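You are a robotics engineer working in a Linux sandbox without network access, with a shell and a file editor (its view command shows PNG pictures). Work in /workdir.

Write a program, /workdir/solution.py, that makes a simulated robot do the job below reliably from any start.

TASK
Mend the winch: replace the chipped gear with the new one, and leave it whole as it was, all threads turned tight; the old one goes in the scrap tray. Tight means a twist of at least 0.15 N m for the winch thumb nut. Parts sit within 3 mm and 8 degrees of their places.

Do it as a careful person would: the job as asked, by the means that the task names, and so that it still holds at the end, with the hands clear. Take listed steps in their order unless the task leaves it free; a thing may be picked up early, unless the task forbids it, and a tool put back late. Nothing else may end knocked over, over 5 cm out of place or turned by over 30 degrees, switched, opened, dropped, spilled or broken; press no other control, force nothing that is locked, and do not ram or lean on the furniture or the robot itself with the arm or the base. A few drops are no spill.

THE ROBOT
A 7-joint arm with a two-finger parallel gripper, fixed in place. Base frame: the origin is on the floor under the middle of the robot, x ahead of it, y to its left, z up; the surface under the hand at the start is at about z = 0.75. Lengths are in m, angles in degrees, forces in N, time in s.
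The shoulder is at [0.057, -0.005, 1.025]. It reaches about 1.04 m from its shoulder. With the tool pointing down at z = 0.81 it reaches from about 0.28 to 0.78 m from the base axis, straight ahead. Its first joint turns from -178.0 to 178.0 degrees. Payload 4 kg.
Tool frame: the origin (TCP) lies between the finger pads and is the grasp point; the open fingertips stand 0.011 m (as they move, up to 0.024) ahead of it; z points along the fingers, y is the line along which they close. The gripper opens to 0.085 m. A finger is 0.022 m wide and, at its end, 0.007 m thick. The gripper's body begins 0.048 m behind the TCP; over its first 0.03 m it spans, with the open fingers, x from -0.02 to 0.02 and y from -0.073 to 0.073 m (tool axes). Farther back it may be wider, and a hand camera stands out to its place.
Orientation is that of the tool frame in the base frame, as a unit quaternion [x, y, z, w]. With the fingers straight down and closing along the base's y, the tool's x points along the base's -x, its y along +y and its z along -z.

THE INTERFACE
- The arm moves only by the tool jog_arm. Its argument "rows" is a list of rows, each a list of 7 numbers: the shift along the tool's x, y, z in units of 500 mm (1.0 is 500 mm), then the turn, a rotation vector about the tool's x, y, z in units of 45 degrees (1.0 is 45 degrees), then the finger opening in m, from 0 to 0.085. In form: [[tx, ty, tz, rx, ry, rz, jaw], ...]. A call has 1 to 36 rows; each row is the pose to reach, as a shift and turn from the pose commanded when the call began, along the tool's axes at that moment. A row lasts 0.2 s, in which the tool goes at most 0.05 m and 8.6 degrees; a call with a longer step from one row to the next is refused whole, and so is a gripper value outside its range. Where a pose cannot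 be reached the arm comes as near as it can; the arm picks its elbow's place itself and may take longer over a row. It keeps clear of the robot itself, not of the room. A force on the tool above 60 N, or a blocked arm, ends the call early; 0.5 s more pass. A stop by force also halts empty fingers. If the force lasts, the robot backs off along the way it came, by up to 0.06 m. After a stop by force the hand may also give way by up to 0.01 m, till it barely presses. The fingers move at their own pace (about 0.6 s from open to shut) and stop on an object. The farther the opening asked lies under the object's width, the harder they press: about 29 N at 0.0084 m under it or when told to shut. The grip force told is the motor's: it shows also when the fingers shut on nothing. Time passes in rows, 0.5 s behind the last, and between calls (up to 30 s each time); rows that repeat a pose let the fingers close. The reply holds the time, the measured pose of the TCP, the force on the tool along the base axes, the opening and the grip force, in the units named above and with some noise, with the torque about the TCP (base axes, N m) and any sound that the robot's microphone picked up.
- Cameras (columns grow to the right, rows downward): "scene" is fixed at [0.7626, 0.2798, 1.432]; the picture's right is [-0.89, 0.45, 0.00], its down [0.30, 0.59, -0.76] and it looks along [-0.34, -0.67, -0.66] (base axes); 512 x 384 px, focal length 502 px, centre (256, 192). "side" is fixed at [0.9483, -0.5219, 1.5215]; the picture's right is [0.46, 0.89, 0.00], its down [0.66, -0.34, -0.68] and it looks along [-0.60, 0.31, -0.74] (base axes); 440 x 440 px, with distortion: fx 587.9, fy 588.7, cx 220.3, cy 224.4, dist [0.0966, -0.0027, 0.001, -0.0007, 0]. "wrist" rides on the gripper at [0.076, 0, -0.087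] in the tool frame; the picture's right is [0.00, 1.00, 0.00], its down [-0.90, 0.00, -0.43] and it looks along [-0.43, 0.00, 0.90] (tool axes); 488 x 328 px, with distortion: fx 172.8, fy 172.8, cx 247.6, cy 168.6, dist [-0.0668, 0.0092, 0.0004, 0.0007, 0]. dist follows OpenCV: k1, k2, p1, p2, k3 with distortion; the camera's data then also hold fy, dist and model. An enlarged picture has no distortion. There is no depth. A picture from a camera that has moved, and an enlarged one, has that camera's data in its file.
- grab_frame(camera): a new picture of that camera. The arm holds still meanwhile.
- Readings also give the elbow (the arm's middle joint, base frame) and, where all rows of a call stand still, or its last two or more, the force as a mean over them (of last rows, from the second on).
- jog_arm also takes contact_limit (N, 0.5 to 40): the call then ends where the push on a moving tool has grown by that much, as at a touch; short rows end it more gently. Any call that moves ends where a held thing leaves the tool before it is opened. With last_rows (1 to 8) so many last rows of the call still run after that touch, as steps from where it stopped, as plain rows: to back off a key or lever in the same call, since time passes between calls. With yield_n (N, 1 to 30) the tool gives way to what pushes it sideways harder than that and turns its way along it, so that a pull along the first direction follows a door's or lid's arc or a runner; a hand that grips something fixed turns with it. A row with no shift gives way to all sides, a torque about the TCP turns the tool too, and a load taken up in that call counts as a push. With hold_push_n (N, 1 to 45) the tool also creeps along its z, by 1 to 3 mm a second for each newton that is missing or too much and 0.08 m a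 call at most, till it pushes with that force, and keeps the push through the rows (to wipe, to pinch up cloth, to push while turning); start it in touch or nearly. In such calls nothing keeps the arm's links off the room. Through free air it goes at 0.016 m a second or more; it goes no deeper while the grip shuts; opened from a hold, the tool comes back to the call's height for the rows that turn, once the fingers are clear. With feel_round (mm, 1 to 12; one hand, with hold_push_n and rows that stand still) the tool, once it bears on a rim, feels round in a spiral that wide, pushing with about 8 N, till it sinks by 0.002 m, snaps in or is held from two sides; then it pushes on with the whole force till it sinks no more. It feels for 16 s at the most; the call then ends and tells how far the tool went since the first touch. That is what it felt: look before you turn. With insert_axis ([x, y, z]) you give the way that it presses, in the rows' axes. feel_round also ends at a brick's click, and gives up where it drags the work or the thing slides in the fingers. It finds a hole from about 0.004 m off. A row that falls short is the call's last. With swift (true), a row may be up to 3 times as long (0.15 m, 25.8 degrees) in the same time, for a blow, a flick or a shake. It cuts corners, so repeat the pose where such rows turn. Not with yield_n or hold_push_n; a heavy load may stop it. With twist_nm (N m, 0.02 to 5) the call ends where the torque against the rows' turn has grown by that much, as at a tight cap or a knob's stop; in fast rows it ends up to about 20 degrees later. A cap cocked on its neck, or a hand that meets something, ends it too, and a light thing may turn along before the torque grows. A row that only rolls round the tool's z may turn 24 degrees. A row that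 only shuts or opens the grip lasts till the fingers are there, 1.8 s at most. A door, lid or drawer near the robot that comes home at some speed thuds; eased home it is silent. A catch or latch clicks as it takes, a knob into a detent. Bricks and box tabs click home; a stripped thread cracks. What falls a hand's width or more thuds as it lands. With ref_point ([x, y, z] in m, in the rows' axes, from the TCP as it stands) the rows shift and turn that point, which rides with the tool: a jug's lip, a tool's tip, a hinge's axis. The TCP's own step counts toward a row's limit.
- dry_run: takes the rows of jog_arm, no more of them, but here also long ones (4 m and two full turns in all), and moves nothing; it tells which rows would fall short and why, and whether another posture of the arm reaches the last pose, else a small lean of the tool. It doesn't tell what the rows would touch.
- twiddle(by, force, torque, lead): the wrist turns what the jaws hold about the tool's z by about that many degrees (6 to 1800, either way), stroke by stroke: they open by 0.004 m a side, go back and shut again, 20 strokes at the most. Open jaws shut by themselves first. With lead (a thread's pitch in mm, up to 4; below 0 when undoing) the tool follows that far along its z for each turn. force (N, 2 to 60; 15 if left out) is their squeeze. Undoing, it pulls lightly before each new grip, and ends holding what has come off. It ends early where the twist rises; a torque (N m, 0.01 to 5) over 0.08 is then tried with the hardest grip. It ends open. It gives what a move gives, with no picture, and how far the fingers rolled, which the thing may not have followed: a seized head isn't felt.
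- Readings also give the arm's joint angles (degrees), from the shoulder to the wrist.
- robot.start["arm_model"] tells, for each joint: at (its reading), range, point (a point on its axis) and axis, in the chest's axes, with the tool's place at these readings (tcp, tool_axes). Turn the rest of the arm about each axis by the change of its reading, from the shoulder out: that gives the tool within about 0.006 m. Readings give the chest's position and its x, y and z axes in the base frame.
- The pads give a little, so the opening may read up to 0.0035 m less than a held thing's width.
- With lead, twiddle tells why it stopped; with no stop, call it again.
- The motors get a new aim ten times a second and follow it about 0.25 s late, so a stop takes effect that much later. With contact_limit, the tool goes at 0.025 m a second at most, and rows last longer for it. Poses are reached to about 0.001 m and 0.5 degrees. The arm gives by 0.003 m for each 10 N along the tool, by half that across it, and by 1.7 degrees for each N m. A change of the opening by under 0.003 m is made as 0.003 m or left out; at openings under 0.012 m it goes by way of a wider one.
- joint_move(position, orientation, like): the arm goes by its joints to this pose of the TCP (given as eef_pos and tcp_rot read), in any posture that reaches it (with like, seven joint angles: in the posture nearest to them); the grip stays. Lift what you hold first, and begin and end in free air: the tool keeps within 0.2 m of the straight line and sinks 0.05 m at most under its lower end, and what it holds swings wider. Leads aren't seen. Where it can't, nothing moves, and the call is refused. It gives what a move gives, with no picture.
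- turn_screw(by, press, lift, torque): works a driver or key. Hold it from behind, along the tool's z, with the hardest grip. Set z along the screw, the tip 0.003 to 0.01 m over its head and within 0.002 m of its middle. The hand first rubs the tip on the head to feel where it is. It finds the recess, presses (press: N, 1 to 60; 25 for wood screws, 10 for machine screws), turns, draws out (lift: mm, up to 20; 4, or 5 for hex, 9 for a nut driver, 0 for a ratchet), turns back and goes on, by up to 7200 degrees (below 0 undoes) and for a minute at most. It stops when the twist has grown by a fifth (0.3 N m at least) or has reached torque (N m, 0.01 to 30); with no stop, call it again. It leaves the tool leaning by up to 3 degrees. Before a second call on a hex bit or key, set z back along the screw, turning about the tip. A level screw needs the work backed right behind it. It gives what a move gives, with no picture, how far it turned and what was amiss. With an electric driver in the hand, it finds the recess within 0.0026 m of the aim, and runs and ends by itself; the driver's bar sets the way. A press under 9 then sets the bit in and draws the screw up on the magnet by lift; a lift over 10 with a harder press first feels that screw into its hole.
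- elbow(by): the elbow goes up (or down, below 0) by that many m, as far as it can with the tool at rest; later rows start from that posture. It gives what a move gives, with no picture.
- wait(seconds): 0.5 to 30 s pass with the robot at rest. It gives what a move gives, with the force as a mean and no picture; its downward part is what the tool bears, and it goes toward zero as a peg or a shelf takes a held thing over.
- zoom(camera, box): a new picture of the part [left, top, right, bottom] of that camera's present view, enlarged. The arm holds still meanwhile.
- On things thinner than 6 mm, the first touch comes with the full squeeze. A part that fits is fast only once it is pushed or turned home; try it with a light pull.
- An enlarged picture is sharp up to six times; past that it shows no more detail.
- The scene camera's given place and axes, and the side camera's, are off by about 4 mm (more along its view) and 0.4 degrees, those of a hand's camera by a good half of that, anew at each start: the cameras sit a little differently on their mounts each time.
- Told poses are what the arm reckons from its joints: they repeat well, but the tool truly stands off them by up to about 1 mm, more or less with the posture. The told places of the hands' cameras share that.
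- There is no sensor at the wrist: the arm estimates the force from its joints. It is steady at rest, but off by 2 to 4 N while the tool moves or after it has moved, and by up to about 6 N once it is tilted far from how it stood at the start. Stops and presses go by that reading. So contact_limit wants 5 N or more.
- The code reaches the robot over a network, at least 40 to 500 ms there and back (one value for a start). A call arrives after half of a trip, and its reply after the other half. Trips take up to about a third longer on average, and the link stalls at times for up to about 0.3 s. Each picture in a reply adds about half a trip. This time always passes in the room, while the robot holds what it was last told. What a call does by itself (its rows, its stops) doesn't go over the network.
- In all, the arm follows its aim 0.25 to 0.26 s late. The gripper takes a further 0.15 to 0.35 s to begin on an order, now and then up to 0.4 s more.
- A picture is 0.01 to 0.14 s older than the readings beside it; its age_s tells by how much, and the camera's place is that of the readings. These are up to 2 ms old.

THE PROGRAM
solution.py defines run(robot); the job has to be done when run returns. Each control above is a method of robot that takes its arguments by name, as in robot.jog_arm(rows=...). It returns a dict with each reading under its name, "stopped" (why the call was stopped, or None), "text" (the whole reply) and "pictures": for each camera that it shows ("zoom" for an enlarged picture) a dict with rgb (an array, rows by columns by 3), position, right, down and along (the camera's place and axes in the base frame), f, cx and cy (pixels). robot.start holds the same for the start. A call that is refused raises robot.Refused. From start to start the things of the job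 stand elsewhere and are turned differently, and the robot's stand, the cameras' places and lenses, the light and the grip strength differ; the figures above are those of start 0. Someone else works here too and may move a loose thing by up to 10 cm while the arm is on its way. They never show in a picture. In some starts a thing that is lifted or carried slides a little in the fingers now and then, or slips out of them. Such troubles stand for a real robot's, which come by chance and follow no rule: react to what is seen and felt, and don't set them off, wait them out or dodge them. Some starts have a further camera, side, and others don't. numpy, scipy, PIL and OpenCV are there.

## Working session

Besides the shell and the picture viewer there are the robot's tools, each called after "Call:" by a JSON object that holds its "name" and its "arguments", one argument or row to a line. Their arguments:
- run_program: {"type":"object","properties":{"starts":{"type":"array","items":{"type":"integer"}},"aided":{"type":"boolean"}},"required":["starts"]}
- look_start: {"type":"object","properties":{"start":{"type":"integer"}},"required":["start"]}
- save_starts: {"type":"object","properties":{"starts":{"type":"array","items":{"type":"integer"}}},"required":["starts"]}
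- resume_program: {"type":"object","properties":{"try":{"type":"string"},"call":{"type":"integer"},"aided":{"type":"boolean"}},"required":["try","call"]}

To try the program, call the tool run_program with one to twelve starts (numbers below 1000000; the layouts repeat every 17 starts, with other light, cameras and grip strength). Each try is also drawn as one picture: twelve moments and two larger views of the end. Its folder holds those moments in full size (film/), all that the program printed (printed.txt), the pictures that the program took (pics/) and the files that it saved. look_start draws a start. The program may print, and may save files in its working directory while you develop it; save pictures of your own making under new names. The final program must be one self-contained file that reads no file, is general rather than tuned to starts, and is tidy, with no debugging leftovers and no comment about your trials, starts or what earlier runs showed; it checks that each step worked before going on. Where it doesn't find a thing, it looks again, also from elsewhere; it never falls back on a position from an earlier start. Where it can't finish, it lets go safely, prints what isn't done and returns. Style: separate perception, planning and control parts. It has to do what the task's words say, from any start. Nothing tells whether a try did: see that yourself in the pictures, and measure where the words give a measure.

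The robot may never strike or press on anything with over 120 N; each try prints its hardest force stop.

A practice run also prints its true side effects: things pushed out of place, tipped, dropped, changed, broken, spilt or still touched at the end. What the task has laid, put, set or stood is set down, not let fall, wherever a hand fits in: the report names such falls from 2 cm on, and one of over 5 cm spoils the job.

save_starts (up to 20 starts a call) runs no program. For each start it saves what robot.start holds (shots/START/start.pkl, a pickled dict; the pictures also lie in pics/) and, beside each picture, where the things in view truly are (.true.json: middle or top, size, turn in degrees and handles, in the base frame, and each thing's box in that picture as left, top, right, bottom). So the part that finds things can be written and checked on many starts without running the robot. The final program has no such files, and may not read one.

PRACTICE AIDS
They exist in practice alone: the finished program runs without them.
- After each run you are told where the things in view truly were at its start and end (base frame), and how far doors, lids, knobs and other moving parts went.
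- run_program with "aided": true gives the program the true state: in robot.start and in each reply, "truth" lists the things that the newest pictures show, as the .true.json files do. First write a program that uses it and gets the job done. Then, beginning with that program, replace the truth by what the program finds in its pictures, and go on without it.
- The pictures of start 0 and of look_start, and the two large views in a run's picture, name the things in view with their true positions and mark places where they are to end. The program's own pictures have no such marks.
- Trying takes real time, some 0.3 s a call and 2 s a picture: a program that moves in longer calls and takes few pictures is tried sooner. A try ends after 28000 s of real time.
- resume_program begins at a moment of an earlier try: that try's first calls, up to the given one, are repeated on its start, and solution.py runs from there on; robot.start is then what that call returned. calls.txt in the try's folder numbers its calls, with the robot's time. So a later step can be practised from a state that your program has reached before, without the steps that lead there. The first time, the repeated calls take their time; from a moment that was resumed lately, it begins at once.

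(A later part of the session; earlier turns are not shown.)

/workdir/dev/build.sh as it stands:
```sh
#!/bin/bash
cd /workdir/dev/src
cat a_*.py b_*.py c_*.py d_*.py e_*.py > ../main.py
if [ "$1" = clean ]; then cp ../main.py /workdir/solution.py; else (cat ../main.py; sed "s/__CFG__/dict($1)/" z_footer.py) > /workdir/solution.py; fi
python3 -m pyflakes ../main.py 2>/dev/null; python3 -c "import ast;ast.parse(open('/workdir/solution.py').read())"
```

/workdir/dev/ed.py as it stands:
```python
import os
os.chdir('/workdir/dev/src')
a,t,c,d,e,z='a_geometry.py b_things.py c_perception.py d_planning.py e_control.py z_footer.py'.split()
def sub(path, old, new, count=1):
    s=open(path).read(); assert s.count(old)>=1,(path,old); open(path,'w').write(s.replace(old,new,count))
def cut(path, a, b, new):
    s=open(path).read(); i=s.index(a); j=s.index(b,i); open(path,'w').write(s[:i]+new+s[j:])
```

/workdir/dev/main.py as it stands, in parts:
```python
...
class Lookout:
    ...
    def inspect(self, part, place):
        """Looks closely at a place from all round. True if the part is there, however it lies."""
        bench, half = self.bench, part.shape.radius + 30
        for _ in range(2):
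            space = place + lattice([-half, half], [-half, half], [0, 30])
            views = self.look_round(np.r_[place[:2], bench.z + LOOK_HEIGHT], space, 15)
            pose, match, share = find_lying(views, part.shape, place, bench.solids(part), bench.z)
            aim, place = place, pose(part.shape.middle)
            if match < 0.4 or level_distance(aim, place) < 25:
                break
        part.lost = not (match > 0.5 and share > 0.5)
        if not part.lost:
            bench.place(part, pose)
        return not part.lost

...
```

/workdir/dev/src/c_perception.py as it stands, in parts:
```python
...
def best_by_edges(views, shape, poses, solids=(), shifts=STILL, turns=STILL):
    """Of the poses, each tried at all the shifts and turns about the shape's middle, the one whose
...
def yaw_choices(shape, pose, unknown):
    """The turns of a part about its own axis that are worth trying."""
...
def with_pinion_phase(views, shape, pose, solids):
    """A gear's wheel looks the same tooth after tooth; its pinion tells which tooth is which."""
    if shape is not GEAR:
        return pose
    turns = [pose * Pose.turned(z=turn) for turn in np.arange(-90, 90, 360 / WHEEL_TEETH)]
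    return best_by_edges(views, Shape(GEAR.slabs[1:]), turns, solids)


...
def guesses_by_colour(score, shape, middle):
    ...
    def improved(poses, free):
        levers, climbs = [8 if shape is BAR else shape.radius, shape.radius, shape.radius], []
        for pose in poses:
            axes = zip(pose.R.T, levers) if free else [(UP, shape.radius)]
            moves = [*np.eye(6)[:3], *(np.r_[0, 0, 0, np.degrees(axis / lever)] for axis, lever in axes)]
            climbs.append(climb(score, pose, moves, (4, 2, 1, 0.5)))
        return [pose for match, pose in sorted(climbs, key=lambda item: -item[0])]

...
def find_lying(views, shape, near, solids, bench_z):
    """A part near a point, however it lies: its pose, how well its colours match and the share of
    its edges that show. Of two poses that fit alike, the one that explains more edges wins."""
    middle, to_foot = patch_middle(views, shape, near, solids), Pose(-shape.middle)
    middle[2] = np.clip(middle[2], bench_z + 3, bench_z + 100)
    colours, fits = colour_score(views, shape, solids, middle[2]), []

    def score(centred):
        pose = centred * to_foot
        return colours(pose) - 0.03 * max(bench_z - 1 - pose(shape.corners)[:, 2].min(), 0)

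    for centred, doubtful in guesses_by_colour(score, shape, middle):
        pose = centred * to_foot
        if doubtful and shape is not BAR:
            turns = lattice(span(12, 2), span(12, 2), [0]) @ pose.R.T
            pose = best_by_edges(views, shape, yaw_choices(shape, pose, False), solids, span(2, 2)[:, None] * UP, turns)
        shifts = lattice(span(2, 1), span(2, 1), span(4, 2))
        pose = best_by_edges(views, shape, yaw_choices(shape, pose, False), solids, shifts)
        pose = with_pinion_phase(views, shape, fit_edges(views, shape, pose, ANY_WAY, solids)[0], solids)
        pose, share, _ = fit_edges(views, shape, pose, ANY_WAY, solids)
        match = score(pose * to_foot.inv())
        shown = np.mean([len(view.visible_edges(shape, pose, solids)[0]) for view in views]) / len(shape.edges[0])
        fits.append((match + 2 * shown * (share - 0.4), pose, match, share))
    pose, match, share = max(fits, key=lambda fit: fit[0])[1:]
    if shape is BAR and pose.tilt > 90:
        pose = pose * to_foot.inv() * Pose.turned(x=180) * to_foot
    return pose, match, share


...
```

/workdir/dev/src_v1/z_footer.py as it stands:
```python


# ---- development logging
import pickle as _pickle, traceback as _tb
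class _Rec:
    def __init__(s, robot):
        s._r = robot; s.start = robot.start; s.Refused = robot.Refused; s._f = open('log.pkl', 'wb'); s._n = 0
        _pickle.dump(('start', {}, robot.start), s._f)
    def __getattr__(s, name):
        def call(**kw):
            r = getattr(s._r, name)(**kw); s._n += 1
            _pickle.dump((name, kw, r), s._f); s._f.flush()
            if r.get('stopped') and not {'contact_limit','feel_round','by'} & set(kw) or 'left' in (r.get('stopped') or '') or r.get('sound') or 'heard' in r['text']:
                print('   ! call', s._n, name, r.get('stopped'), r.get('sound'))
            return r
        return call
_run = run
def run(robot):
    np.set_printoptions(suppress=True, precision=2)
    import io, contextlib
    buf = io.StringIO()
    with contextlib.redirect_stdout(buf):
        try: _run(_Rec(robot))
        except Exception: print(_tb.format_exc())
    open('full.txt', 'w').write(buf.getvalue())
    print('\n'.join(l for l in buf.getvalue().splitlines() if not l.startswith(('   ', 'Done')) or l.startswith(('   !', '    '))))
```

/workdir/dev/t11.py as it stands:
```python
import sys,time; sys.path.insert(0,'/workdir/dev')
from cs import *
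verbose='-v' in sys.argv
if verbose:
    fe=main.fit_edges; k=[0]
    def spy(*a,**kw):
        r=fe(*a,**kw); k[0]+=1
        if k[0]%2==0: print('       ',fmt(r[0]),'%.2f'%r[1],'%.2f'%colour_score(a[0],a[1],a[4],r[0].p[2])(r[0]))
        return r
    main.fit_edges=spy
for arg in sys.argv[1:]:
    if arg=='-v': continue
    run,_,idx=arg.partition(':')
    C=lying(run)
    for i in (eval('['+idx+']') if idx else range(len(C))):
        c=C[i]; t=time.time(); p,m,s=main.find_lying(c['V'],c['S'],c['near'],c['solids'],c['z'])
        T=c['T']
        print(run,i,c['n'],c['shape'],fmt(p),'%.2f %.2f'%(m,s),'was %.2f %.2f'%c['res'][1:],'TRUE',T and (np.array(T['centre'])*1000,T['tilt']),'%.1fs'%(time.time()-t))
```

View /workdir/v/m.png

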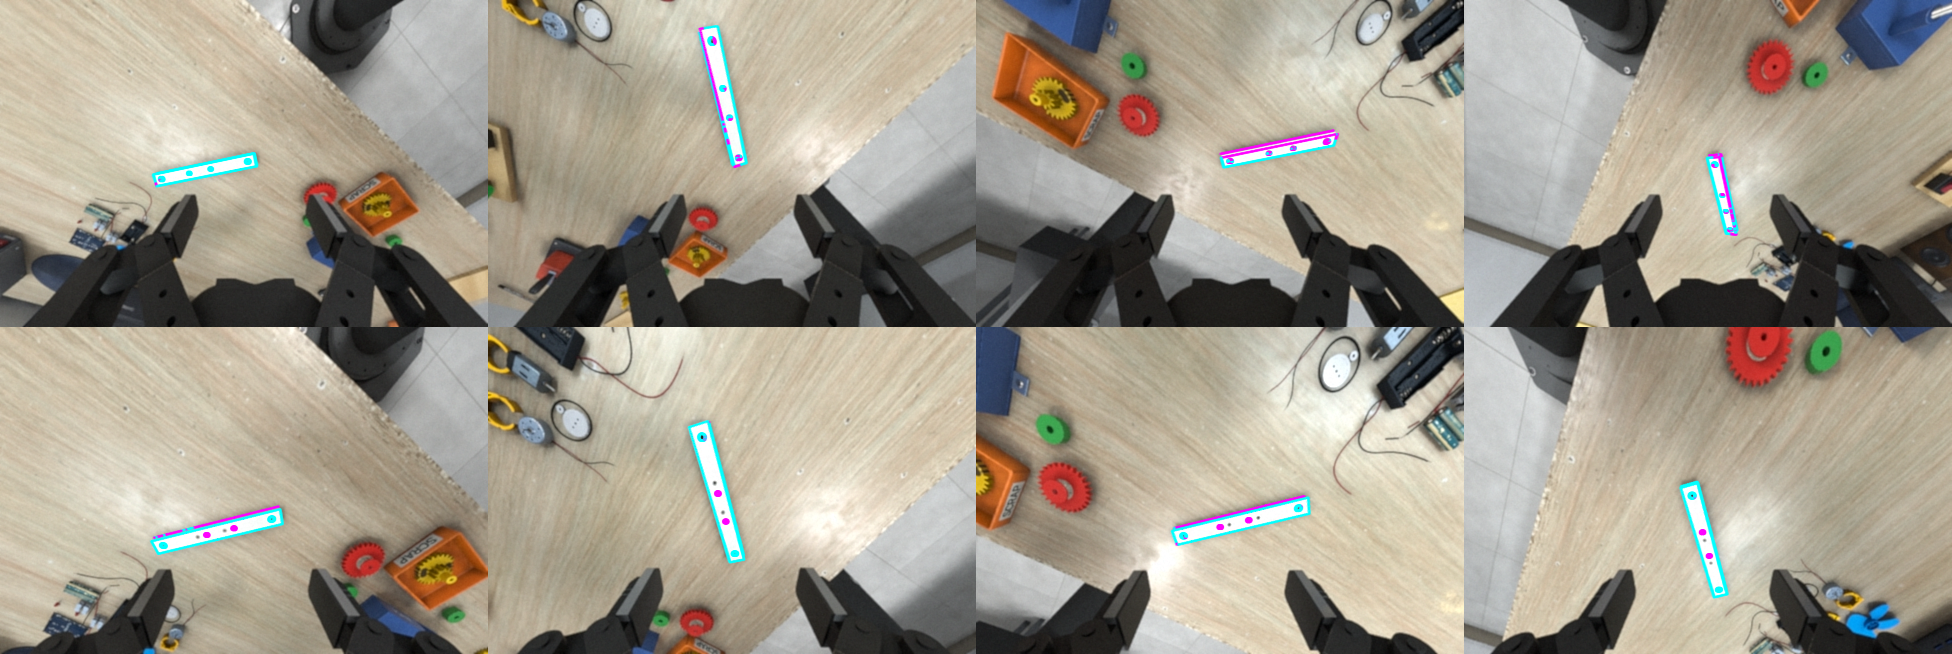

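```bash
cd /workdir && python3 - <<'E'
exec(open('/workdir/dev/ed.py').read())
sub(c,'''            moves = [*np.eye(6)[:3], *(np.r_[0, 0, 0, np.degrees(axis / lever)] for axis, lever in axes)]
''','''            moves = ([np.r_[axis, 0, 0, 0] for axis in pose.R.T]
                     + [np.r_[0, 0, 0, np.degrees(axis / lever)] for axis, lever in axes])
''')
sub(c,'''        pose = best_by_edges(views, shape, yaw_choices(shape, pose, False), solids, shifts)
        pose = with_pinion_phase(views,''','''        pose = best_by_edges(views, shape, yaw_choices(shape, pose, True), solids, shifts)
        pose = with_pinion_phase(views,''')
sub(c,'fits.append((match + 2 * shown * (share - 0.4), pose, match, share))','fits.append((match + 2 * shown * (share - 0.4) - 0.05 * doubtful, pose, match, share))')
sub(e,'part.lost = not (match > 0.5 and share > 0.5)','part.lost = match < 0.5 or match + share < 1.15')
E
dev/build.sh; python3 dev/t11.py 022_start15:0,1,2,3,4,5,6,7,8,9,10,11,12,13,14,15,16,17,18,19,20,21,22,23,24  > /tmp/a.txt & python3 dev/t11.py 022_start13:1,2,10,11,12,13,8,3 023_start18:0,1,2,3,-1 023_start16:0,1,2 > /tmp/b.txt; wait; cat /tmp/a.txt /tmp/b.txt | sed 's/array//;s/  */ /g'
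```

```text
022_start15 0 40 GEAR <[ 280.2 -509.9 750.1] yaw 71.2 tilt 0.2> 0.93 0.85 was 0.86 0.85 TRUE (([ 281., -510., 764.]), 0) 8.6s
022_start15 1 191 GEAR <[ -52.9 -540.9 773.4] yaw 84.7 tilt 132.3> 0.93 0.88 was 0.89 0.88 TRUE (([ -42., -543., 764.]), 132) 8.1s
022_start15 2 212 GEAR <[ -21.9 -545.8 750.5] yaw 52.7 tilt 0.2> 0.90 0.83 was 0.81 0.83 TRUE (([ -22., -546., 764.]), 0) 8.3s
022_start15 3 249 DRUM <[ 280.1 -522.7 779.7] yaw -88.6 tilt 140.8> 0.93 0.80 was 0.91 0.80 TRUE (([ 271., -523., 769.]), 141) 6.9s
022_start15 4 269 DRUM <[ 247.4 -526.6 750. ] yaw 8.5 tilt 0.3> 0.91 0.82 was 0.88 0.83 TRUE (([ 248., -526., 764.]), 0) 7.1s
022_start15 5 304 BAR <[ 196.8 -827.3 829.1] yaw -108.7 tilt 67.2> 0.31 0.36 was 0.34 0.27 TRUE (([ 174., -830., 761.]), 176) 8.1s
022_start15 6 320 BAR <[ 171.4 -829.7 756.3] yaw -102.3 tilt 3.7> 0.72 0.88 was 0.72 0.89 TRUE (([ 174., -830., 761.]), 176) 8.9s
022_start15 7 343 BAR <[ 174.3 -833.2 847.2] yaw -95.7 tilt 60.4> 0.27 0.14 was 0.23 0.16 TRUE (([ 188., -807., 834.]), 90) 8.1s
022_start15 8 359 BAR <[ 164.1 -810.4 897.1] yaw 57.7 tilt 87.6> 0.35 0.16 was 0.34 0.14 TRUE (([ 188., -807., 834.]), 90) 7.3s
022_start15 9 367 BAR <[ 238. -858.9 859.8] yaw 137.6 tilt 83.0> 0.44 0.34 was 0.35 0.30 TRUE (([ 188., -807., 834.]), 90) 5.7s
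022_start15 10 375 BAR <[ 228. -756.7 873.5] yaw 77.7 tilt 69.9> 0.20 0.17 was 0.24 0.18 TRUE (([ 188., -807., 834.]), 90) 9.4s
022_start15 11 391 BAR <[ 139. -833.3 832.8] yaw -117.4 tilt 32.7> 0.18 0.17 was 0.10 0.15 TRUE (([ 188., -807., 834.]), 90) 8.8s
022_start15 12 399 BAR <[ 202. -823.3 870.6] yaw 147.0 tilt 87.1> 0.34 0.24 was 0.21 0.18 TRUE (([ 188., -807., 834.]), 90) 7.7s
022_start15 13 415 BAR <[ 237.1 -579.3 742.8] yaw 0.1 tilt 7.1> 0.14 0.43 was 0.14 0.43 TRUE (([ 188., -807., 834.]), 90) 9.8s
022_start15 14 423 BAR <[ 2.5 -606. 760. ] yaw 43.0 tilt 28.8> 0.25 0.20 was 0.10 0.17 TRUE (([ 188., -807., 834.]), 90) 9.7s
022_start15 15 431 BAR <[ 252.3 -578.3 745.7] yaw 179.5 tilt 17.0> 0.22 0.51 was 0.19 0.54 TRUE (([ 188., -807., 834.]), 90) 9.7s
022_start15 16 447 BAR <[ 199.8 -823.3 880.1] yaw -37.2 tilt 89.9> 0.38 0.46 was 0.39 0.25 TRUE (([ 188., -807., 834.]), 90) 5.6s
022_start15 17 455 BAR <[ 153.1 -633.2 887.1] yaw -128.3 tilt 86.4> 0.15 0.18 was 0.15 0.17 TRUE (([ 188., -807., 834.]), 90) 7.8s
022_start15 18 479 BAR <[ 239.9 -861.7 859. ] yaw 137.8 tilt 82.5> 0.43 0.35 was 0.44 0.38 TRUE (([ 188., -807., 834.]), 90) 5.6s
022_start15 19 487 BAR <[ 256.5 -729.1 855.7] yaw -114.8 tilt 88.0> 0.12 0.21 was 0.14 0.19 TRUE (([ 188., -807., 834.]), 90) 9.4s
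022_start15 20 495 BAR <[ 254.8 -579. 743.3] yaw 179.7 tilt 10.7> 0.16 0.54 was 0.15 0.49 TRUE (([ 188., -807., 834.]), 90) 9.6s
022_start15 21 511 BAR <[ 162.3 -850.9 861.2] yaw 63.5 tilt 89.6> 0.26 0.23 was 0.24 0.17 TRUE (([ 188., -807., 834.]), 90) 6.0s
022_start15 22 519 BAR <[ 184.1 -791.6 884.1] yaw 127.9 tilt 15.3> 0.31 0.16 was 0.26 0.19 TRUE (([ 188., -807., 834.]), 90) 7.3s
022_start15 23 527 BAR <[ 93.4 -684.4 858.3] yaw -36.9 tilt 89.1> 0.10 0.24 was 0.12 0.23 TRUE (([ 188., -807., 834.]), 90) 9.0s
022_start15 24 543 BAR <[ 5.3 -601.9 748.5] yaw 41.8 tilt 1.1> 0.23 0.20 was 0.04 0.16 TRUE (([ 188., -807., 834.]), 90) 8.7s
022_start13 1 147 BAR <[ 50.2 -563.5 759.3] yaw -49.0 tilt 89.8> 0.69 0.83 was 0.67 0.79 TRUE (([ 46., -568., 760.]), 90) 9.9s
022_start13 2 170 BAR <[ -78.7 -593. 748.7] yaw 17.6 tilt 1.6> 0.90 0.89 was 0.89 0.89 TRUE (([ -80., -593., 755.]), 0) 9.7s
022_start13 10 473 BAR <[ -83.8 -559.3 749.1] yaw 107.2 tilt 0.4> 0.86 0.89 was 0.86 0.72 TRUE (([ -85., -560., 755.]), 180) 9.5s
022_start13 11 495 BAR <[-154. -645.4 749.1] yaw 47.0 tilt 0.9> 0.85 0.90 was 0.84 0.65 TRUE (([-155., -646., 755.]), 180) 9.5s
022_start13 12 511 BAR <[-154.1 -645.1 749.2] yaw 47.0 tilt 2.5> 0.86 0.87 was 0.86 0.70 TRUE (([-155., -646., 755.]), 180) 9.7s
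022_start13 13 535 NUT <[ 344. -517.8 762.6] yaw -88.2 tilt 89.2> 0.81 0.53 was 0.81 0.53 TRUE (([ 336., -519., 763.]), 90) 2.9s
022_start13 8 428 DRUM <[ -2.3 -561.3 750. ] yaw -149.0 tilt 3.5> 0.91 0.74 was 0.86 0.74 TRUE (([ -2., -562., 765.]), 4) 7.2s
022_start13 3 244 GEAR <[ 355.3 -559.5 773. ] yaw -19.0 tilt 131.8> 0.93 0.66 was 0.90 0.66 TRUE (([ 344., -560., 764.]), 132) 8.6s
023_start18 0 42 GEAR <[ 398.9 -546.4 750.3] yaw 118.1 tilt 0.2> 0.93 0.75 was 0.90 0.75 TRUE (([ 400., -546., 764.]), 0) 8.5s
023_start18 1 151 BAR <[ 161.4 -566.7 749.8] yaw -90.3 tilt 3.9> 0.68 0.86 was 0.69 0.68 TRUE (([ 162., -566., 755.]), 0) 10.1s
023_start18 2 198 GEAR <[ 94.3 -647.3 764.4] yaw 162.0 tilt 23.7> 0.83 0.82 was 0.74 0.45 TRUE (([ 89., -646., 778.]), 24) 8.4s
023_start18 3 206 GEAR <[ -23.1 -882. 777.1] yaw -179.1 tilt 130.7> 0.25 0.33 was 0.23 0.29 TRUE (([ 89., -646., 778.]), 24) 6.8s
023_start18 -1 623 BAR <[ 181.3 -579.8 760.4] yaw 79.9 tilt 89.4> 0.63 0.76 was 0.63 0.80 TRUE (([ 177., -578., 760.]), 90) 9.8s
023_start16 0 41 GEAR <[ 228. -516.7 750.5] yaw 33.8 tilt 0.2> 0.93 0.87 was 0.88 0.87 TRUE (([ 228., -516., 764.]), 0) 8.3s
023_start16 1 152 BAR <[ 422.1 -586.5 750.1] yaw 92.2 tilt 0.8> 0.74 0.99 was 0.74 0.99 TRUE (([ 421., -586., 755.]), 0) 9.8s
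023_start16 2 200 GEAR <[ 115.1 -613.5 754.5] yaw 165.5 tilt 0.1> 0.74 0.83 was 0.67 0.83 TRUE (([ 115., -613., 768.]), 0) 8.2s
```

```bash
cd /workdir && dev/build.sh "drop=0.5,rows=(0,18),seed=2"
```

```text
(no output)
```

Call:
{"name": "run_program", "arguments": {
  "starts": [19,20,21,22],
  "aided": true
}}

```text
start 19: the program ran to its end; ended at 2142 s after 816 calls; force stops 0; side effects: none; picture: runs/024_start19/film.png
truly, at the start (base frame, m): new gear middle [0.164, -0.541, 0.764], turned 108.0 degrees; drum gear middle [0.168, -0.645, 0.8], turned -180.0 degrees; bridge bar middle [0.192, -0.645, 0.821], turned -180.0 degrees; winch thumb nut middle [0.264, -0.645, 0.833], turned -180.0 degrees; winch thumb nut middle [0.12, -0.645, 0.833], turned -180.0 degrees; chipped gear middle [0.204, -0.645, 0.8], turned -180.0 degrees; scrap tray top [0.011, -0.575, 0.754], turned 22.0 degrees; scrap tray middle [0.011, -0.575, 0.762], turned 22.0 degrees
truly, at the end (base frame, m): new gear middle [0.204, -0.645, 0.8], turned -165.0 degrees; drum gear middle [0.168, -0.645, 0.8], turned -61.0 degrees; bridge bar middle [0.193, -0.645, 0.821], turned 180.0 degrees; winch thumb nut middle [0.264, -0.645, 0.833], turned 29.0 degrees; winch thumb nut middle [0.12, -0.645, 0.833], turned -41.0 degrees; chipped gear middle [0.011, -0.575, 0.768], turned -132.0 degrees; scrap tray top [0.01, -0.576, 0.754], turned 22.0 degrees; dynamo crank middle [0.287, -0.757, 0.818], turned to 0.0 degrees (shut 0.0, open 360.0); hand dynamo middle [0.32, -0.76, 0.773], turned 175.0 degrees; propeller middle [0.171, -0.889, 0.81], turned -172.0 degrees; scrap tray middle [0.01, -0.576, 0.762], turned 22.0 degrees; fan switch middle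 [0.077, -0.913, 0.776], turned to -14.0 degrees (shut -14.0, open 14.0); propeller middle [0.291, -0.958, 0.812], turned 138.0 degrees; battery fan model middle [0.135, -0.935, 0.786], turned -172.0 degrees; double-a battery middle [0.13, -0.948, 0.768], turned -82.0 degrees; double-a battery middle [0.116, -0.954, 0.768], turned 98.0 degrees
truly, parts that move: dynamo crank turns from 0 (shut) to 360 (open) degrees: 0 at the start, 0 to 0 on the way, 0 at the end; fan switch turns from -14 (shut) to 14 (open) degrees: -14 at the start, -14 to -14 on the way, -14 at the end; lamp head turns from 0 (shut) to 60 (open) degrees: -0 at the start, -0 to -0 on the way, -0 at the end; fan second spring slides from 0 (shut) to 9 (open) mm: 8.4 at the start, 8.4 to 8.4 on the way, 8.4 at the end; tilting solar panel turns from 0 (shut) to 80 (open) degrees: -0 at the start, -0 to -0 on the way, -0 at the end
   ! injected drop at [110.35  69.19  62.8 ]
Trouble while trying to take off the first thumb nut: the part has slipped out of the fingers
   ! injected drop at [ 50.75  79.49 125.2 ]
Trouble while trying to take off the second thumb nut: the part has slipped out of the fingers
   ! injected drop at [159.85  38.69 102.7 ]
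Trouble while trying to take off the bridge bar: the part has slipped out of the fingers
   ! injected drop at [-89.85  80.99 131.5 ]
Trouble while trying to take off the drum gear: the part has slipped out of the fingers
   ! injected drop at [ 12.15   0.09 140.9 ]
Trouble while trying to put the chipped gear in the scrap tray: the part has slipped out of the fingers
   ! injected drop at [-20.75  83.59 125.3 ]
Trouble while trying to fit the new gear: the part has slipped out of the fingers
   ! injected drop at [-89.15  81.79 129.7 ]
Trouble while trying to fit the drum gear: the part has slipped out of the fingers
Trouble while trying to fit the drum gear: the drum gear does not stay upright
The winch is mended.

start 20: the program ran to its end; ended at 878 s after 407 calls; force stops 0; side effects: none; picture: runs/024_start20/film.png
truly, at the start (base frame, m): new gear middle [0.347, -0.443, 0.764], turned -142.0 degrees; drum gear middle [0.168, -0.545, 0.8], turned 180.0 degrees; bridge bar middle [0.192, -0.545, 0.821], turned 180.0 degrees; winch thumb nut middle [0.264, -0.545, 0.833], turned 180.0 degrees; winch thumb nut middle [0.12, -0.545, 0.833], turned 180.0 degrees; chipped gear middle [0.204, -0.545, 0.8], turned 180.0 degrees; scrap tray top [0.066, -0.439, 0.754], turned -9.0 degrees; plywood board middle [0.57, -0.45, 0.754], turned 166.0 degrees
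truly, at the end (base frame, m): new gear middle [0.204, -0.545, 0.8], turned -150.0 degrees; drum gear middle [0.168, -0.545, 0.8], turned 168.0 degrees; bridge bar middle [0.192, -0.545, 0.821], turned 180.0 degrees; winch thumb nut middle [0.264, -0.545, 0.833], turned 36.0 degrees; winch thumb nut middle [0.12, -0.545, 0.833], turned 14.0 degrees; chipped gear middle [0.066, -0.437, 0.768], turned 168.0 degrees; scrap tray top [0.066, -0.439, 0.754], turned -9.0 degrees; dynamo crank middle [0.286, -0.657, 0.818], turned to 0.0 degrees (shut 0.0, open 360.0); hand dynamo middle [0.32, -0.66, 0.773], turned 175.0 degrees; scrap tray middle [0.066, -0.439, 0.762], turned -9.0 degrees; propeller middle [0.171, -0.789, 0.81], turned -172.0 degrees; fan switch middle [0.077, -0.813, 0.776], turned to -14.0 degrees (shut -14.0, open 14.0); propeller middle [0.29, -0.858, 0.812], turned 138.0 degrees; battery fan model middle [0.135, -0.835, 0.786], turned -172.0 degrees; double-a battery middle [0.13, -0.848, 0.768], turned -82.0 degrees; double-a battery middle [0.115, -0.854, 0.768], turned 98.0 degrees
truly, parts that move: dynamo crank turns from 0 (shut) to 360 (open) degrees: 0 at the start, 0 to 0 on the way, 0 at the end; tilting solar panel turns from 0 (shut) to 80 (open) degrees: -0 at the start, -0 to -0 on the way, -0 at the end; fan switch turns from -14 (shut) to 14 (open) degrees: -14 at the start, -14 to -14 on the way, -14 at the end; fan second spring slides from 0 (shut) to 9 (open) mm: 8.4 at the start, 8.4 to 8.4 on the way, 8.4 at the end; round motor shaft turns from 0 (shut) to 360 (open) degrees: -0 at the start, -0 to -0 on the way, -0 at the end
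   ! injected drop at [78.18 78.72 63.9 ]
Trouble while trying to take off the first thumb nut: the part has slipped out of the fingers
   ! injected drop at [-240.12   49.22   47.4 ]
Trouble while trying to take off the bridge bar: the part has slipped out of the fingers
   ! injected drop at [-126.02  107.72   51.1 ]
   ! injected drop at [113.38  73.82 141.5 ]
Trouble while trying to fit the new gear: the part has slipped out of the fingers
   ! call 253 jog_arm stopped in row 8: the held thing left the tool; the commanded pose is now the measured one None
Trouble while trying to fit the drum gear: the part has slipped out of the fingers
   ! injected drop at [ 71.38   0.72 111.2 ]
The winch is mended.

start 21: the program ran to its end; ended at 1029 s after 416 calls; force stops 0; side effects: none; picture: runs/024_start21/film.png
truly, at the start (base frame, m): new gear middle [0.384, -0.369, 0.764], turned 148.0 degrees; drum gear middle [0.218, -0.495, 0.8], turned 180.0 degrees; bridge bar middle [0.242, -0.495, 0.821], turned 180.0 degrees; winch thumb nut middle [0.314, -0.495, 0.833], turned 180.0 degrees; winch thumb nut middle [0.17, -0.495, 0.833], turned 180.0 degrees; chipped gear middle [0.254, -0.495, 0.8], turned 180.0 degrees; scrap tray top [0.162, -0.382, 0.754], turned 171.0 degrees; scrap tray middle [0.162, -0.382, 0.762], turned 171.0 degrees; dynamo crank middle [0.336, -0.607, 0.818], turned to 0.0 degrees (shut 0.0, open 360.0)
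truly, at the end (base frame, m): new gear middle [0.254, -0.495, 0.8], turned 135.0 degrees; drum gear middle [0.218, -0.495, 0.8], turned -177.0 degrees; bridge bar middle [0.242, -0.495, 0.821], turned 180.0 degrees; winch thumb nut middle [0.314, -0.495, 0.833], turned 20.0 degrees; winch thumb nut middle [0.17, -0.495, 0.833], turned 12.0 degrees; chipped gear middle [0.164, -0.381, 0.768], turned 176.0 degrees; scrap tray top [0.163, -0.381, 0.754], turned 171.0 degrees; dynamo crank middle [0.336, -0.607, 0.818], turned to 0.0 degrees (shut 0.0, open 360.0); hand dynamo middle [0.37, -0.61, 0.773], turned 175.0 degrees; scrap tray middle [0.163, -0.381, 0.762], turned 171.0 degrees; propeller middle [0.221, -0.739, 0.81], turned -172.0 degrees; fan switch middle [0.127, -0.763, 0.776], turned to -14.0 degrees (shut -14.0, open 14.0); propeller middle [0.34, -0.808, 0.812], turned 138.0 degrees; battery fan model middle [0.185, -0.785, 0.786], turned -172.0 degrees; double-a battery middle [0.18, -0.798, 0.768], turned -82.0 degrees; double-a battery middle [0.166, -0.804, 0.768], turned 98.0 degrees
truly, parts that move: dynamo crank turns from 0 (shut) to 360 (open) degrees: 0 at the start, 0 to 0 on the way, 0 at the end; fan switch turns from -14 (shut) to 14 (open) degrees: -14 at the start, -14 to -14 on the way, -14 at the end; lamp head turns from 0 (shut) to 60 (open) degrees: -0 at the start, -0 to -0 on the way, -0 at the end; fan second spring slides from 0 (shut) to 9 (open) mm: 8.4 at the start, 8.4 to 8.4 on the way, 8.4 at the end
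   ! injected drop at [-150.5   24.   124.2]
Trouble while trying to take off the second thumb nut: the part has slipped out of the fingers
Trouble while trying to fit the new gear: the fingers did not close on the new gear
   ! injected drop at [ -0.1   0.6 122.1]
Trouble while trying to fit the bridge bar: the part has slipped out of the fingers
The winch is mended.

start 22: the program ran to its end; ended at 1344 s after 531 calls; force stops 0; side effects: none; picture: runs/024_start22/film.png
truly, at the start (base frame, m): new gear middle [0.18, -0.492, 0.764], turned -164.0 degrees; drum gear middle [0.218, -0.595, 0.8], turned -180.0 degrees; bridge bar middle [0.242, -0.595, 0.821], turned -180.0 degrees; winch thumb nut middle [0.314, -0.595, 0.833], turned -180.0 degrees; winch thumb nut middle [0.17, -0.595, 0.833], turned -180.0 degrees; chipped gear middle [0.254, -0.595, 0.8], turned -180.0 degrees; scrap tray top [0.037, -0.51, 0.754], turned 154.0 degrees; plywood board middle [0.62, -0.5, 0.754], turned 166.0 degrees
truly, at the end (base frame, m): new gear middle [0.254, -0.595, 0.8], turned -151.0 degrees; drum gear middle [0.218, -0.595, 0.8], turned -163.0 degrees; bridge bar middle [0.243, -0.595, 0.821], turned 180.0 degrees; winch thumb nut middle [0.314, -0.595, 0.833], turned 15.0 degrees; winch thumb nut middle [0.17, -0.595, 0.833], turned 26.0 degrees; chipped gear middle [0.036, -0.51, 0.768], turned 161.0 degrees; scrap tray top [0.037, -0.51, 0.754], turned 154.0 degrees; dynamo crank middle [0.337, -0.707, 0.818], turned to 0.0 degrees (shut 0.0, open 360.0); hand dynamo middle [0.37, -0.71, 0.773], turned 175.0 degrees; propeller middle [0.221, -0.839, 0.81], turned -172.0 degrees; scrap tray middle [0.037, -0.51, 0.762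], turned 154.0 degrees; fan switch middle [0.127, -0.863, 0.776], turned to -14.0 degrees (shut -14.0, open 14.0); fan second spring middle [0.162, -0.876, 0.768], slid to 0.0084 (shut 0.0, open 0.009); propeller middle [0.341, -0.908, 0.812], turned 138.0 degrees; battery fan model middle [0.185, -0.885, 0.786], turned -172.0 degrees; double-a battery middle [0.18, -0.898, 0.768], turned -82.0 degrees
truly, parts that move: dynamo crank turns from 0 (shut) to 360 (open) degrees: 0 at the start, 0 to 0 on the way, 0 at the end; fan switch turns from -14 (shut) to 14 (open) degrees: -14 at the start, -14 to -14 on the way, -14 at the end; lamp head turns from 0 (shut) to 60 (open) degrees: -0 at the start, -0 to -0 on the way, -0 at the end; fan second spring slides from 0 (shut) to 9 (open) mm: 8.4 at the start, 8.4 to 8.4 on the way, 8.4 at the end
   ! injected drop at [109.65  70.05  62.9 ]
Trouble while trying to take off the first thumb nut: the part has slipped out of the fingers
   ! injected drop at [10.05 79.85 49.3 ]
Trouble while trying to take off the second thumb nut: the part has slipped out of the fingers
   ! injected drop at [ 71.55  17.15 121.7 ]
Trouble while trying to take off the bridge bar: the part has slipped out of the fingers
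   ! injected drop at [ 13.35   0.75 115.3 ]
   ! injected drop at [ 44.32  50.06 122.69]
Trouble while trying to fit the bridge bar: the part has slipped out of the fingers
Trouble while trying to screw the second thumb nut on tight: the fingers did not close on the second thumb nut
The winch is mended.
```

```bash
cd /workdir && grep -v "pinpoint\|press" runs/024_start19/full.txt | sed 's/  */ /g;s/plan_//;s/Grasp//' | cut -c1-190 | sed -n '6,140p'
```

```text
 40/82s grasp first thumb nut -> (<[ 264. -644.1 852.3] yaw -0.3 lean [0. 0.]> 26 True) (0.0s)
 42/93s grasp first thumb nut -> (<[ 263.5 -643.6 852.3] yaw -0.3 lean [0. 0.]> 26 True) (0.0s)
 72/209s nudge -> 4.90 (0.0s)
 72/209s parking -> <[ 302.2 -574. 776.5] yaw 82.5 lean [0. 0.]> (0.2s)
 ! injected drop at [110.35 69.19 62.8 ]
Trouble while trying to take off the first thumb nut: the part has slipped out of the fingers
 92/246s find_lying NUT near [ 302. -576. 762.] TRUE [ 303. -577. 757.] t0 y71.0 [ 120. -645. 833.] t0 y-180.0 -> <[ 302.5 -575.5 750.2] yaw -99.2 lean [0.9 0.8]> 0.88 0.79 (2.6s)
Done: take off the first thumb nut
 92/246s grasp second thumb nut -> (<[ 120. -643.3 852.5] yaw -0.3 lean [0. 0.]> 26 True) (0.0s)
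 94/252s grasp second thumb nut -> (<[ 120. -643.7 852.5] yaw -0.3 lean [0. 0.]> 26 True) (0.0s)
 127/369s nudge -> 3.20 (0.0s)
 127/369s parking -> <[ 242.3 -563.7 776.6] yaw 70.9 lean [0. 0.]> (0.2s)
 ! call 128 jog_arm None thud
 ! injected drop at [ 50.75 79.49 125.2 ]
Trouble while trying to take off the second thumb nut: the part has slipped out of the fingers
 147/405s find_lying NUT near [ 230. -573. 762.] TRUE [ 303. -577. 757.] t0 y71.0 [ 230. -573. 757.] t0 y55.0 -> <[ 229.8 -572. 750.4] yaw -101.6 lean [0.9 0.8]> 0.87 0.80 (2.7s)
Done: take off the second thumb nut
 147/405s grasp bridge bar -> (<[ 192. -643.7 841.3] yaw -0.3 lean [0. 0.]> 20 True) (0.0s)
 149/411s grasp bridge bar -> (<[ 192.1 -643.7 841.3] yaw -0.3 lean [0. 0.]> 20 True) (0.0s)
 156/422s parking -> <[ 352.1 -604.3 775.2] yaw 59.8 lean [0. 0.]> (0.2s)
 ! call 157 jog_arm None thud
 ! injected drop at [159.85 38.69 102.7 ]
Trouble while trying to take off the bridge bar: the part has slipped out of the fingers
 176/461s find_lying BAR near [ 438. -664. 762.] TRUE [ 448. -653. 755.] t0 y-117.0 -> <[ 447.6 -652.7 749.3] yaw 62.5 lean [-0.9 -0.1]> 0.91 0.98 (9.7s)
Done: take off the bridge bar
 176/461s grasp drum gear -> (<[ 168. -643.5 827.5] yaw -0.3 lean [0. 0.]> 24 True) (0.0s)
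 178/474s grasp drum gear -> (<[ 167.7 -643.6 827.5] yaw -0.3 lean [0. 0.]> 24 True) (0.0s)
 184/485s parking -> <[ 102.3 -562.9 792.4] yaw -30.2 lean [0. 0.]> (0.2s)
 ! injected drop at [-89.85 80.99 131.5 ]
Trouble while trying to take off the drum gear: the part has slipped out of the fingers
 204/523s find_lying DRUM near [ 106. -605. 762.] TRUE [ 117. -611. 800.] t0 y154.0 -> <[ 116.5 -610.2 785.9] yaw 160.6 lean [-0.4 -0.1]> 0.90 0.78 (6.8s)
 204/523s grasp drum gear -> (<[ 116.4 -610.5 828.3] yaw -99.4 lean [-0. 0.4]> 24 False) (1.5s)
 206/537s grasp drum gear -> (<[ 116.8 -610.6 828.3] yaw -99.6 lean [-0. 0.4]> 24 False) (1.5s)
 215/553s parking -> <[ 102.3 -562.9 792.4] yaw -129.6 lean [0. 0.]> (0.2s)
 221/564s grasp drum gear -> (<[ 102.6 -562.5 791.5] yaw -15.3 lean [0. 0.]> 24 True) (0.0s)
 223/569s grasp drum gear -> (<[ 101.7 -562.4 791.5] yaw -15.3 lean [0. 0.]> 24 True) (0.0s)
 230/582s parking -> <[ 102.3 -562.9 792.3] yaw -15.2 lean [0. 0.]> (0.2s)
Done: take off the drum gear
 236/592s grasp chipped gear -> (<[ 204. -643.7 829.9] yaw -0.3 lean [0. 0.]> 12 True) (0.0s)
 238/595s grasp chipped gear -> (<[ 203.6 -643.9 829.9] yaw -0.3 lean [0. 0.]> 12 True) (0.0s)
 ! injected drop at [ 12.15 0.09 140.9 ]
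Trouble while trying to put the chipped gear in the scrap tray: the part has slipped out of the fingers
 267/644s find_lying GEAR near [ 190. -583. 762.] TRUE [ 163. -540. 764.] t0 y108.0 [ 189. -583. 764.] t0 y-117.0 -> <[ 188.4 -582.3 750.8] yaw 63.1 lean [ 0.1 -0.1]> 0.69 0.79 (9.8s)
 275/667s find_lying NUT near [ 234. -563. 762.] TRUE [ 303. -577. 757.] t0 y71.0 [ 234. -564. 757.] t0 y7.0 -> <[ 233.2 -562.9 750.3] yaw 19.1 lean [0.1 0. ]> 0.87 0.80 (3.4s)
 275/667s grasp chipped gear -> (<[ 188.4 -582.3 793.9] yaw -90.3 lean [0. 0.]> 12 True) (0.1s)
 277/675s grasp chipped gear -> (<[ 188.7 -582.1 793.9] yaw -90.3 lean [0. 0.]> 12 True) (0.1s)
 286/691s find_tray -> 0.82 <[ 18.3 -578.8 749.6] yaw 112.0 lean [0. 0.]> (0.0s)
 288/693s find_tray -> 0.93 <[ 11.2 -573.7 749.6] yaw 22.0 lean [0. 0.]> (0.0s)
 290/695s find_tray -> 0.83 <[ 17.9 -577.9 749.6] yaw 112.0 lean [0. 0.]> (0.0s)
Done: put the chipped gear in the scrap tray
 297/709s grasp new gear -> (<[ 164.4 -539.9 793.9] yaw -0.3 lean [0. 0.]> 12 True) (0.1s)
 299/712s grasp new gear -> (<[ 162.7 -538.5 793.9] yaw -0.3 lean [0. 0.]> 12 True) (0.1s)
 307/725s measure_grip GEAR <[ -0.4 -0. -45.2] yaw -71.8 lean [0. 0.]> -> <[ -1.2 0.3 -45.5] yaw -70.7 lean [-0.3 -0.1]> 0.95 (1.5s)
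 ! injected drop at [-20.75 83.59 125.3 ]
Trouble while trying to fit the new gear: the part has slipped out of the fingers
 327/764s find_lying GEAR near [ 174. -570. 762.] TRUE [ 179. -578. 764.] t132 y-82.0 [ 12. -575. 768.] t0 y-131.0 -> <[ 171.4 -568.4 773.6] yaw 107.0 lean [ 50.3 -122.7]> 0.91 0.78 (10.4s)
 329/778s grasp new gear -> (<[ 169.6 -566.2 787.2] yaw -50.7 lean [-0. 2.6]> 51 False) (0.6s)
 335/792s parking -> <[ 352.5 -534.3 777.6] yaw 9.4 lean [ -0. -60.]> (0.3s)
 349/824s find_lying GEAR near [ 369. -531. 775.] TRUE [ 366. -535. 764.] t0 y-144.0 [ 12. -575. 768.] t0 y-131.0 -> <[ 365.7 -534.2 750.9] yaw 35.8 lean [ 0.2 -0. ]> 0.93 0.83 (10.8s)
 349/824s grasp new gear -> (<[ 365.7 -534.2 793.9] yaw 14.7 lean [0. 0.]> 12 True) (0.1s)
 352/843s grasp new gear -> (<[ 365.6 -534.2 793.9] yaw 14.7 lean [0. 0.]> 12 True) (0.1s)
 358/853s measure_grip GEAR <[ -0. 0. -44.7] yaw 21.2 lean [0. 0.]> -> <[ -0.6 0.4 -45. ] yaw 21.2 lean [0.2 0. ]> 0.94 (1.5s)
Done: fit the new gear
 365/870s grasp drum gear -> (<[ 102.3 -562.4 791.5] yaw 29.7 lean [0. 0.]> 24 True) (0.1s)
 367/873s grasp drum gear -> (<[ 101.8 -562.5 791.5] yaw 29.7 lean [0. 0.]> 24 True) (0.1s)
 378/889s measure_grip DRUM <[ -0.2 -0. -42.6] yaw 100.5 lean [0. 0.]> -> <[ -0.6 0.2 -42.4] yaw 100.7 lean [-0. 0.3]> 0.90 (1.3s)
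 ! injected drop at [-89.15 81.79 129.7 ]
Trouble while trying to fit the drum gear: the part has slipped out of the fingers
 398/926s find_lying DRUM near [ 78. -585. 762.] TRUE [ 81. -590. 768.] t156 y118.0 -> <[ 86.6 -586.7 781.6] yaw 150.2 lean [-118.8 100.7]> 0.93 0.84 (9.6s)
 398/926s grasp drum gear -> (<[ 81.8 -585.7 783.1] yaw 174.1 lean [12.1 18.4]> 55 False) (1.1s)
 406/959s parking -> <[ 112.5 -522.9 780.9] yaw 174.6 lean [ -0. -60.]> (0.3s)
 419/988s find_lying DRUM near [ 100. -522. 778.] TRUE [ 60. -505. 764.] t180 y101.0 -> <[ 59.6 -503.9 779.7] yaw -167.6 lean [ 146.8 -103.9]> 0.93 0.85 (10.5s)
 427/1012s find_lying DRUM near [ 60. -504. 767.] TRUE [ 60. -505. 764.] t180 y101.0 -> <[ 59.5 -504.1 779.5] yaw -95.5 lean [ -6.6 -179.5]> 0.93 0.82 (9.7s)
 427/1012s grasp drum gear -> (<[ 60.8 -502.5 779.6] yaw -127.7 lean [-0.2 0.3]> 55 False) (1.8s)
 434/1040s parking -> <[ 132.6 -513.1 780.4] yaw 172.3 lean [ -0. -60.]> (0.3s)
 448/1071s find_lying DRUM near [ 121. -511. 776.] TRUE [ 95. -507. 764.] t180 y39.0 -> <[ 94.5 -505.9 779.5] yaw -154.2 lean [ 109.4 -142.6]> 0.92 0.82 (9.5s)
 456/1094s find_lying DRUM near [ 95. -506. 767.] TRUE [ 95. -507. 764.] t180 y39.0 -> <[ 94.5 -506.1 779.6] yaw 169.6 lean [179.7 0.8]> 0.92 0.86 (9.4s)
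 456/1094s grasp drum gear -> (<[ 102. -509.5 776.6] yaw -25.0 lean [ 0.4 40.1]> 55 False) (1.8s)
 466/1128s parking -> <[ 142.5 -523.1 784.3] yaw -174.7 lean [ 0. -60.]> (0.3s)
 480/1163s find_lying DRUM near [ 132. -524. 779.] TRUE [ 80. -536. 764.] t180 y-117.0 -> <[ 80.1 -534. 780. ] yaw -123.8 lean [ 82.3 -159.7]> 0.93 0.81 (9.7s)
 488/1186s find_lying DRUM near [ 80. -534. 767.] TRUE [ 80. -536. 764.] t180 y-117.0 -> <[ 80.1 -534.3 779.7] yaw 38.7 lean [-105.6 145.3]> 0.93 0.82 (10.4s)
 488/1186s grasp drum gear -> (<[ 89.5 -531.8 775.5] yaw 14.8 lean [ 0.4 39.8]> 55 False) (1.8s)
 495/1220s parking -> <[ 352.5 -524.3 785.7] yaw 14.8 lean [ -0. -60.]> (0.2s)
 509/1253s find_lying DRUM near [ 363. -523. 779.] TRUE [ 418. -519. 764.] t180 y-115.0 -> <[ 417.3 -518.1 779.5] yaw 80.5 lean [-162.7 76.4]> 0.92 0.84 (10.0s)
 517/1276s find_lying DRUM near [ 417. -518. 767.] TRUE [ 418. -519. 764.] t180 y-115.0 -> <[ 417.4 -517.8 779.9] yaw 41.0 lean [-179. 16.9]> 0.92 0.77 (9.9s)
 517/1276s grasp drum gear -> (<[ 407.7 -518.8 775.7] yaw -174.5 lean [-0.2 39.9]> 55 False) (1.5s)
 527/1315s parking -> <[ 362.5 -524.4 785.7] yaw 5.7 lean [ 0. -60.]> (0.3s)
 542/1353s find_lying DRUM near [ 372. -524. 778.] TRUE [ 416. -531. 764.] t180 y53.0 -> <[ 415.5 -530.3 779.2] yaw -1.5 lean [ -75.1 -163.2]> 0.92 0.78 (10.2s)
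 550/1377s find_lying DRUM near [ 415. -530. 766.] TRUE [ 416. -531. 764.] t180 y53.0 -> <[ 415.4 -530. 779.7] yaw 156.6 lean [-21.8 178.5]> 0.92 0.73 (9.7s)
 550/1377s grasp drum gear -> (<[ 405.7 -529.7 775.5] yaw 178.6 lean [-0.1 39.8]> 55 False) (1.5s)
 560/1414s parking -> <[ 362.5 -534.4 785.6] yaw -1.5 lean [ -0. -60.]> (0.3s)
 575/1452s find_lying DRUM near [ 372. -535. 778.] TRUE [ 423. -538. 764.] t180 y-127.0 -> <[ 422.6 -537.2 779.3] yaw 174.5 lean [-144.2 107.6]> 0.92 0.76 (10.2s)
 583/1476s find_lying DRUM near [ 423. -537. 767.] TRUE [ 423. -538. 764.] t180 y-127.0 -> <[ 422.6 -536.9 779.4] yaw -115.7 lean [ 7.3 179.8]> 0.92 0.78 (10.0s)
Trouble while trying to fit the drum gear: the drum gear does not stay upright
 599/1515s find_lying DRUM near [ 426. -536. 762.] TRUE [ 423. -538. 764.] t180 y-127.0 -> <[ 422.4 -536.9 779.7] yaw 154.8 lean [-85.9 158.1]> 0.92 0.72 (9.9s)
 599/1515s grasp drum gear -> (<[ 414.2 -537.4 776.8] yaw -176.6 lean [-0. 39.9]> 55 False) (1.4s)
 613/1557s parking -> <[ 362.5 -534.4 783.9] yaw 3.0 lean [ 0. -60.]> (0.3s)
 629/1596s find_lying DRUM near [ 374. -534. 779.] TRUE [ 428. -543. 769.] t140 y48.0 -> <[ 433. -550.1 780.5] yaw -149.2 lean [139.4 15.9]> 0.92 0.72 (9.5s)
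 637/1620s find_lying DRUM near [ 428. -544. 771.] TRUE [ 428. -543. 769.] t140 y48.0 -> <[ 433.1 -549.7 780.5] yaw -149.7 lean [139.4 16.6]> 0.93 0.72 (9.9s)
 637/1620s grasp drum gear -> (<[ 420.9 -550.1 787.4] yaw -25.1 lean [ 28.9 -36.6]> 55 False) (0.5s)
 648/1654s parking -> <[ 362.5 -534.4 784.4] yaw -175.2 lean [-0. 42.]> (0.3s)
 662/1687s find_lying DRUM near [ 380. -533. 777.] TRUE [ 353. -534. 764.] t0 y-51.0 -> <[ 353. -532.1 750.2] yaw -30.1 lean [ 0.4 -0.1]> 0.90 0.83 (10.0s)
 670/1711s find_lying DRUM near [ 353. -532. 763.] TRUE [ 353. -534. 764.] t0 y-51.0 -> <[ 352.9 -532.4 750.2] yaw 149.9 lean [-0.3 0.1]> 0.90 0.78 (9.8s)
 670/1711s grasp drum gear -> (<[ 352.9 -532.4 791.5] yaw 14.7 lean [0. 0.]> 24 True) (0.1s)
 673/1728s grasp drum gear -> (<[ 352.5 -532.5 791.5] yaw 14.7 lean [0. 0.]> 24 True) (0.1s)
 681/1741s measure_grip DRUM <[ 0. 0. -42.2] yaw 135.2 lean [0. 0.]> -> <[ -0.3 0.2 -42. ] yaw 135.1 lean [-0.1 0.3]> 0.89 (1.4s)
Done: fit the drum gear
 687/1757s grasp bridge bar -> (<[ 435.6 -675.7 777.7] yaw -117.5 lean [ 0. -30.]> 20 False) (0.2s)
 689/1763s grasp bridge bar -> (<[ 436.1 -675.5 777.7] yaw -117.6 lean [ -0. -30.]> 20 False) (0.2s)
 698/1781s parking -> <[ 352.1 -594.3 777.6] yaw -87.8 lean [ -0. -30.]> (0.3s)
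 705/1797s grasp bridge bar -> (<[ 351.1 -567.6 775.3] yaw -87.6 lean [0. 0.]> 20 True) (0.1s)
 707/1799s grasp bridge bar -> (<[ 350.8 -567.6 775.3] yaw -87.5 lean [0. 0.]> 20 True) (0.1s)
 715/1813s measure_grip BAR <[ -0.7 0. -25.8] yaw -180.0 lean [0. 0.]> -> <[ -0.3 0.2 -25.3] yaw 179.9 lean [ 0. -0.2]> 0.98 (0.7s)
Done: fit the bridge bar
 720/1827s grasp first thumb nut -> (<[ 302.5 -575.5 776.4] yaw 14.7 lean [0. 0.]> 26 True) (0.1s)
 723/1835s grasp first thumb nut -> (<[ 301.8 -575.6 776.4] yaw 14.7 lean [0. 0.]> 26 True) (0.1s)
 729/1846s measure_grip NUT <[ -0.3 -0. -27.4] yaw -112.7 lean [0. 0.]> -> <[ 0.2 0.3 -26.8] yaw -114.1 lean [1.9 1.7]> 0.93 (0.2s)
 761/1975s twist_tight -> True (0.0s)
 764/1978s height_on_pin -> 0.73 (0.1s)
Done: screw the first thumb nut on tight
 764/1978s grasp second thumb nut -> (<[ 233.2 -562.9 776.4] yaw 59.7 lean [0. 0.]> 26 True) (0.1s)
 766/1983s grasp second thumb nut -> (<[ 233.3 -562.6 776.4] yaw 59.7 lean [0. 0.]> 26 True) (0.1s)
 774/1996s measure_grip NUT <[ 0.1 -0. -26.4] yaw -41.0 lean [0. 0.]> -> <[ -0.2 0.3 -26.1] yaw -39.2 lean [ 1.8 -0.8]> 0.93 (0.3s)
 805/2121s twist_tight -> True (0.0s)
 808/2124s height_on_pin -> -0.61 (0.1s)
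Done: screw the second thumb nut on tight
Done: check that the chipped gear is still in the tray
The winch is mended.
```

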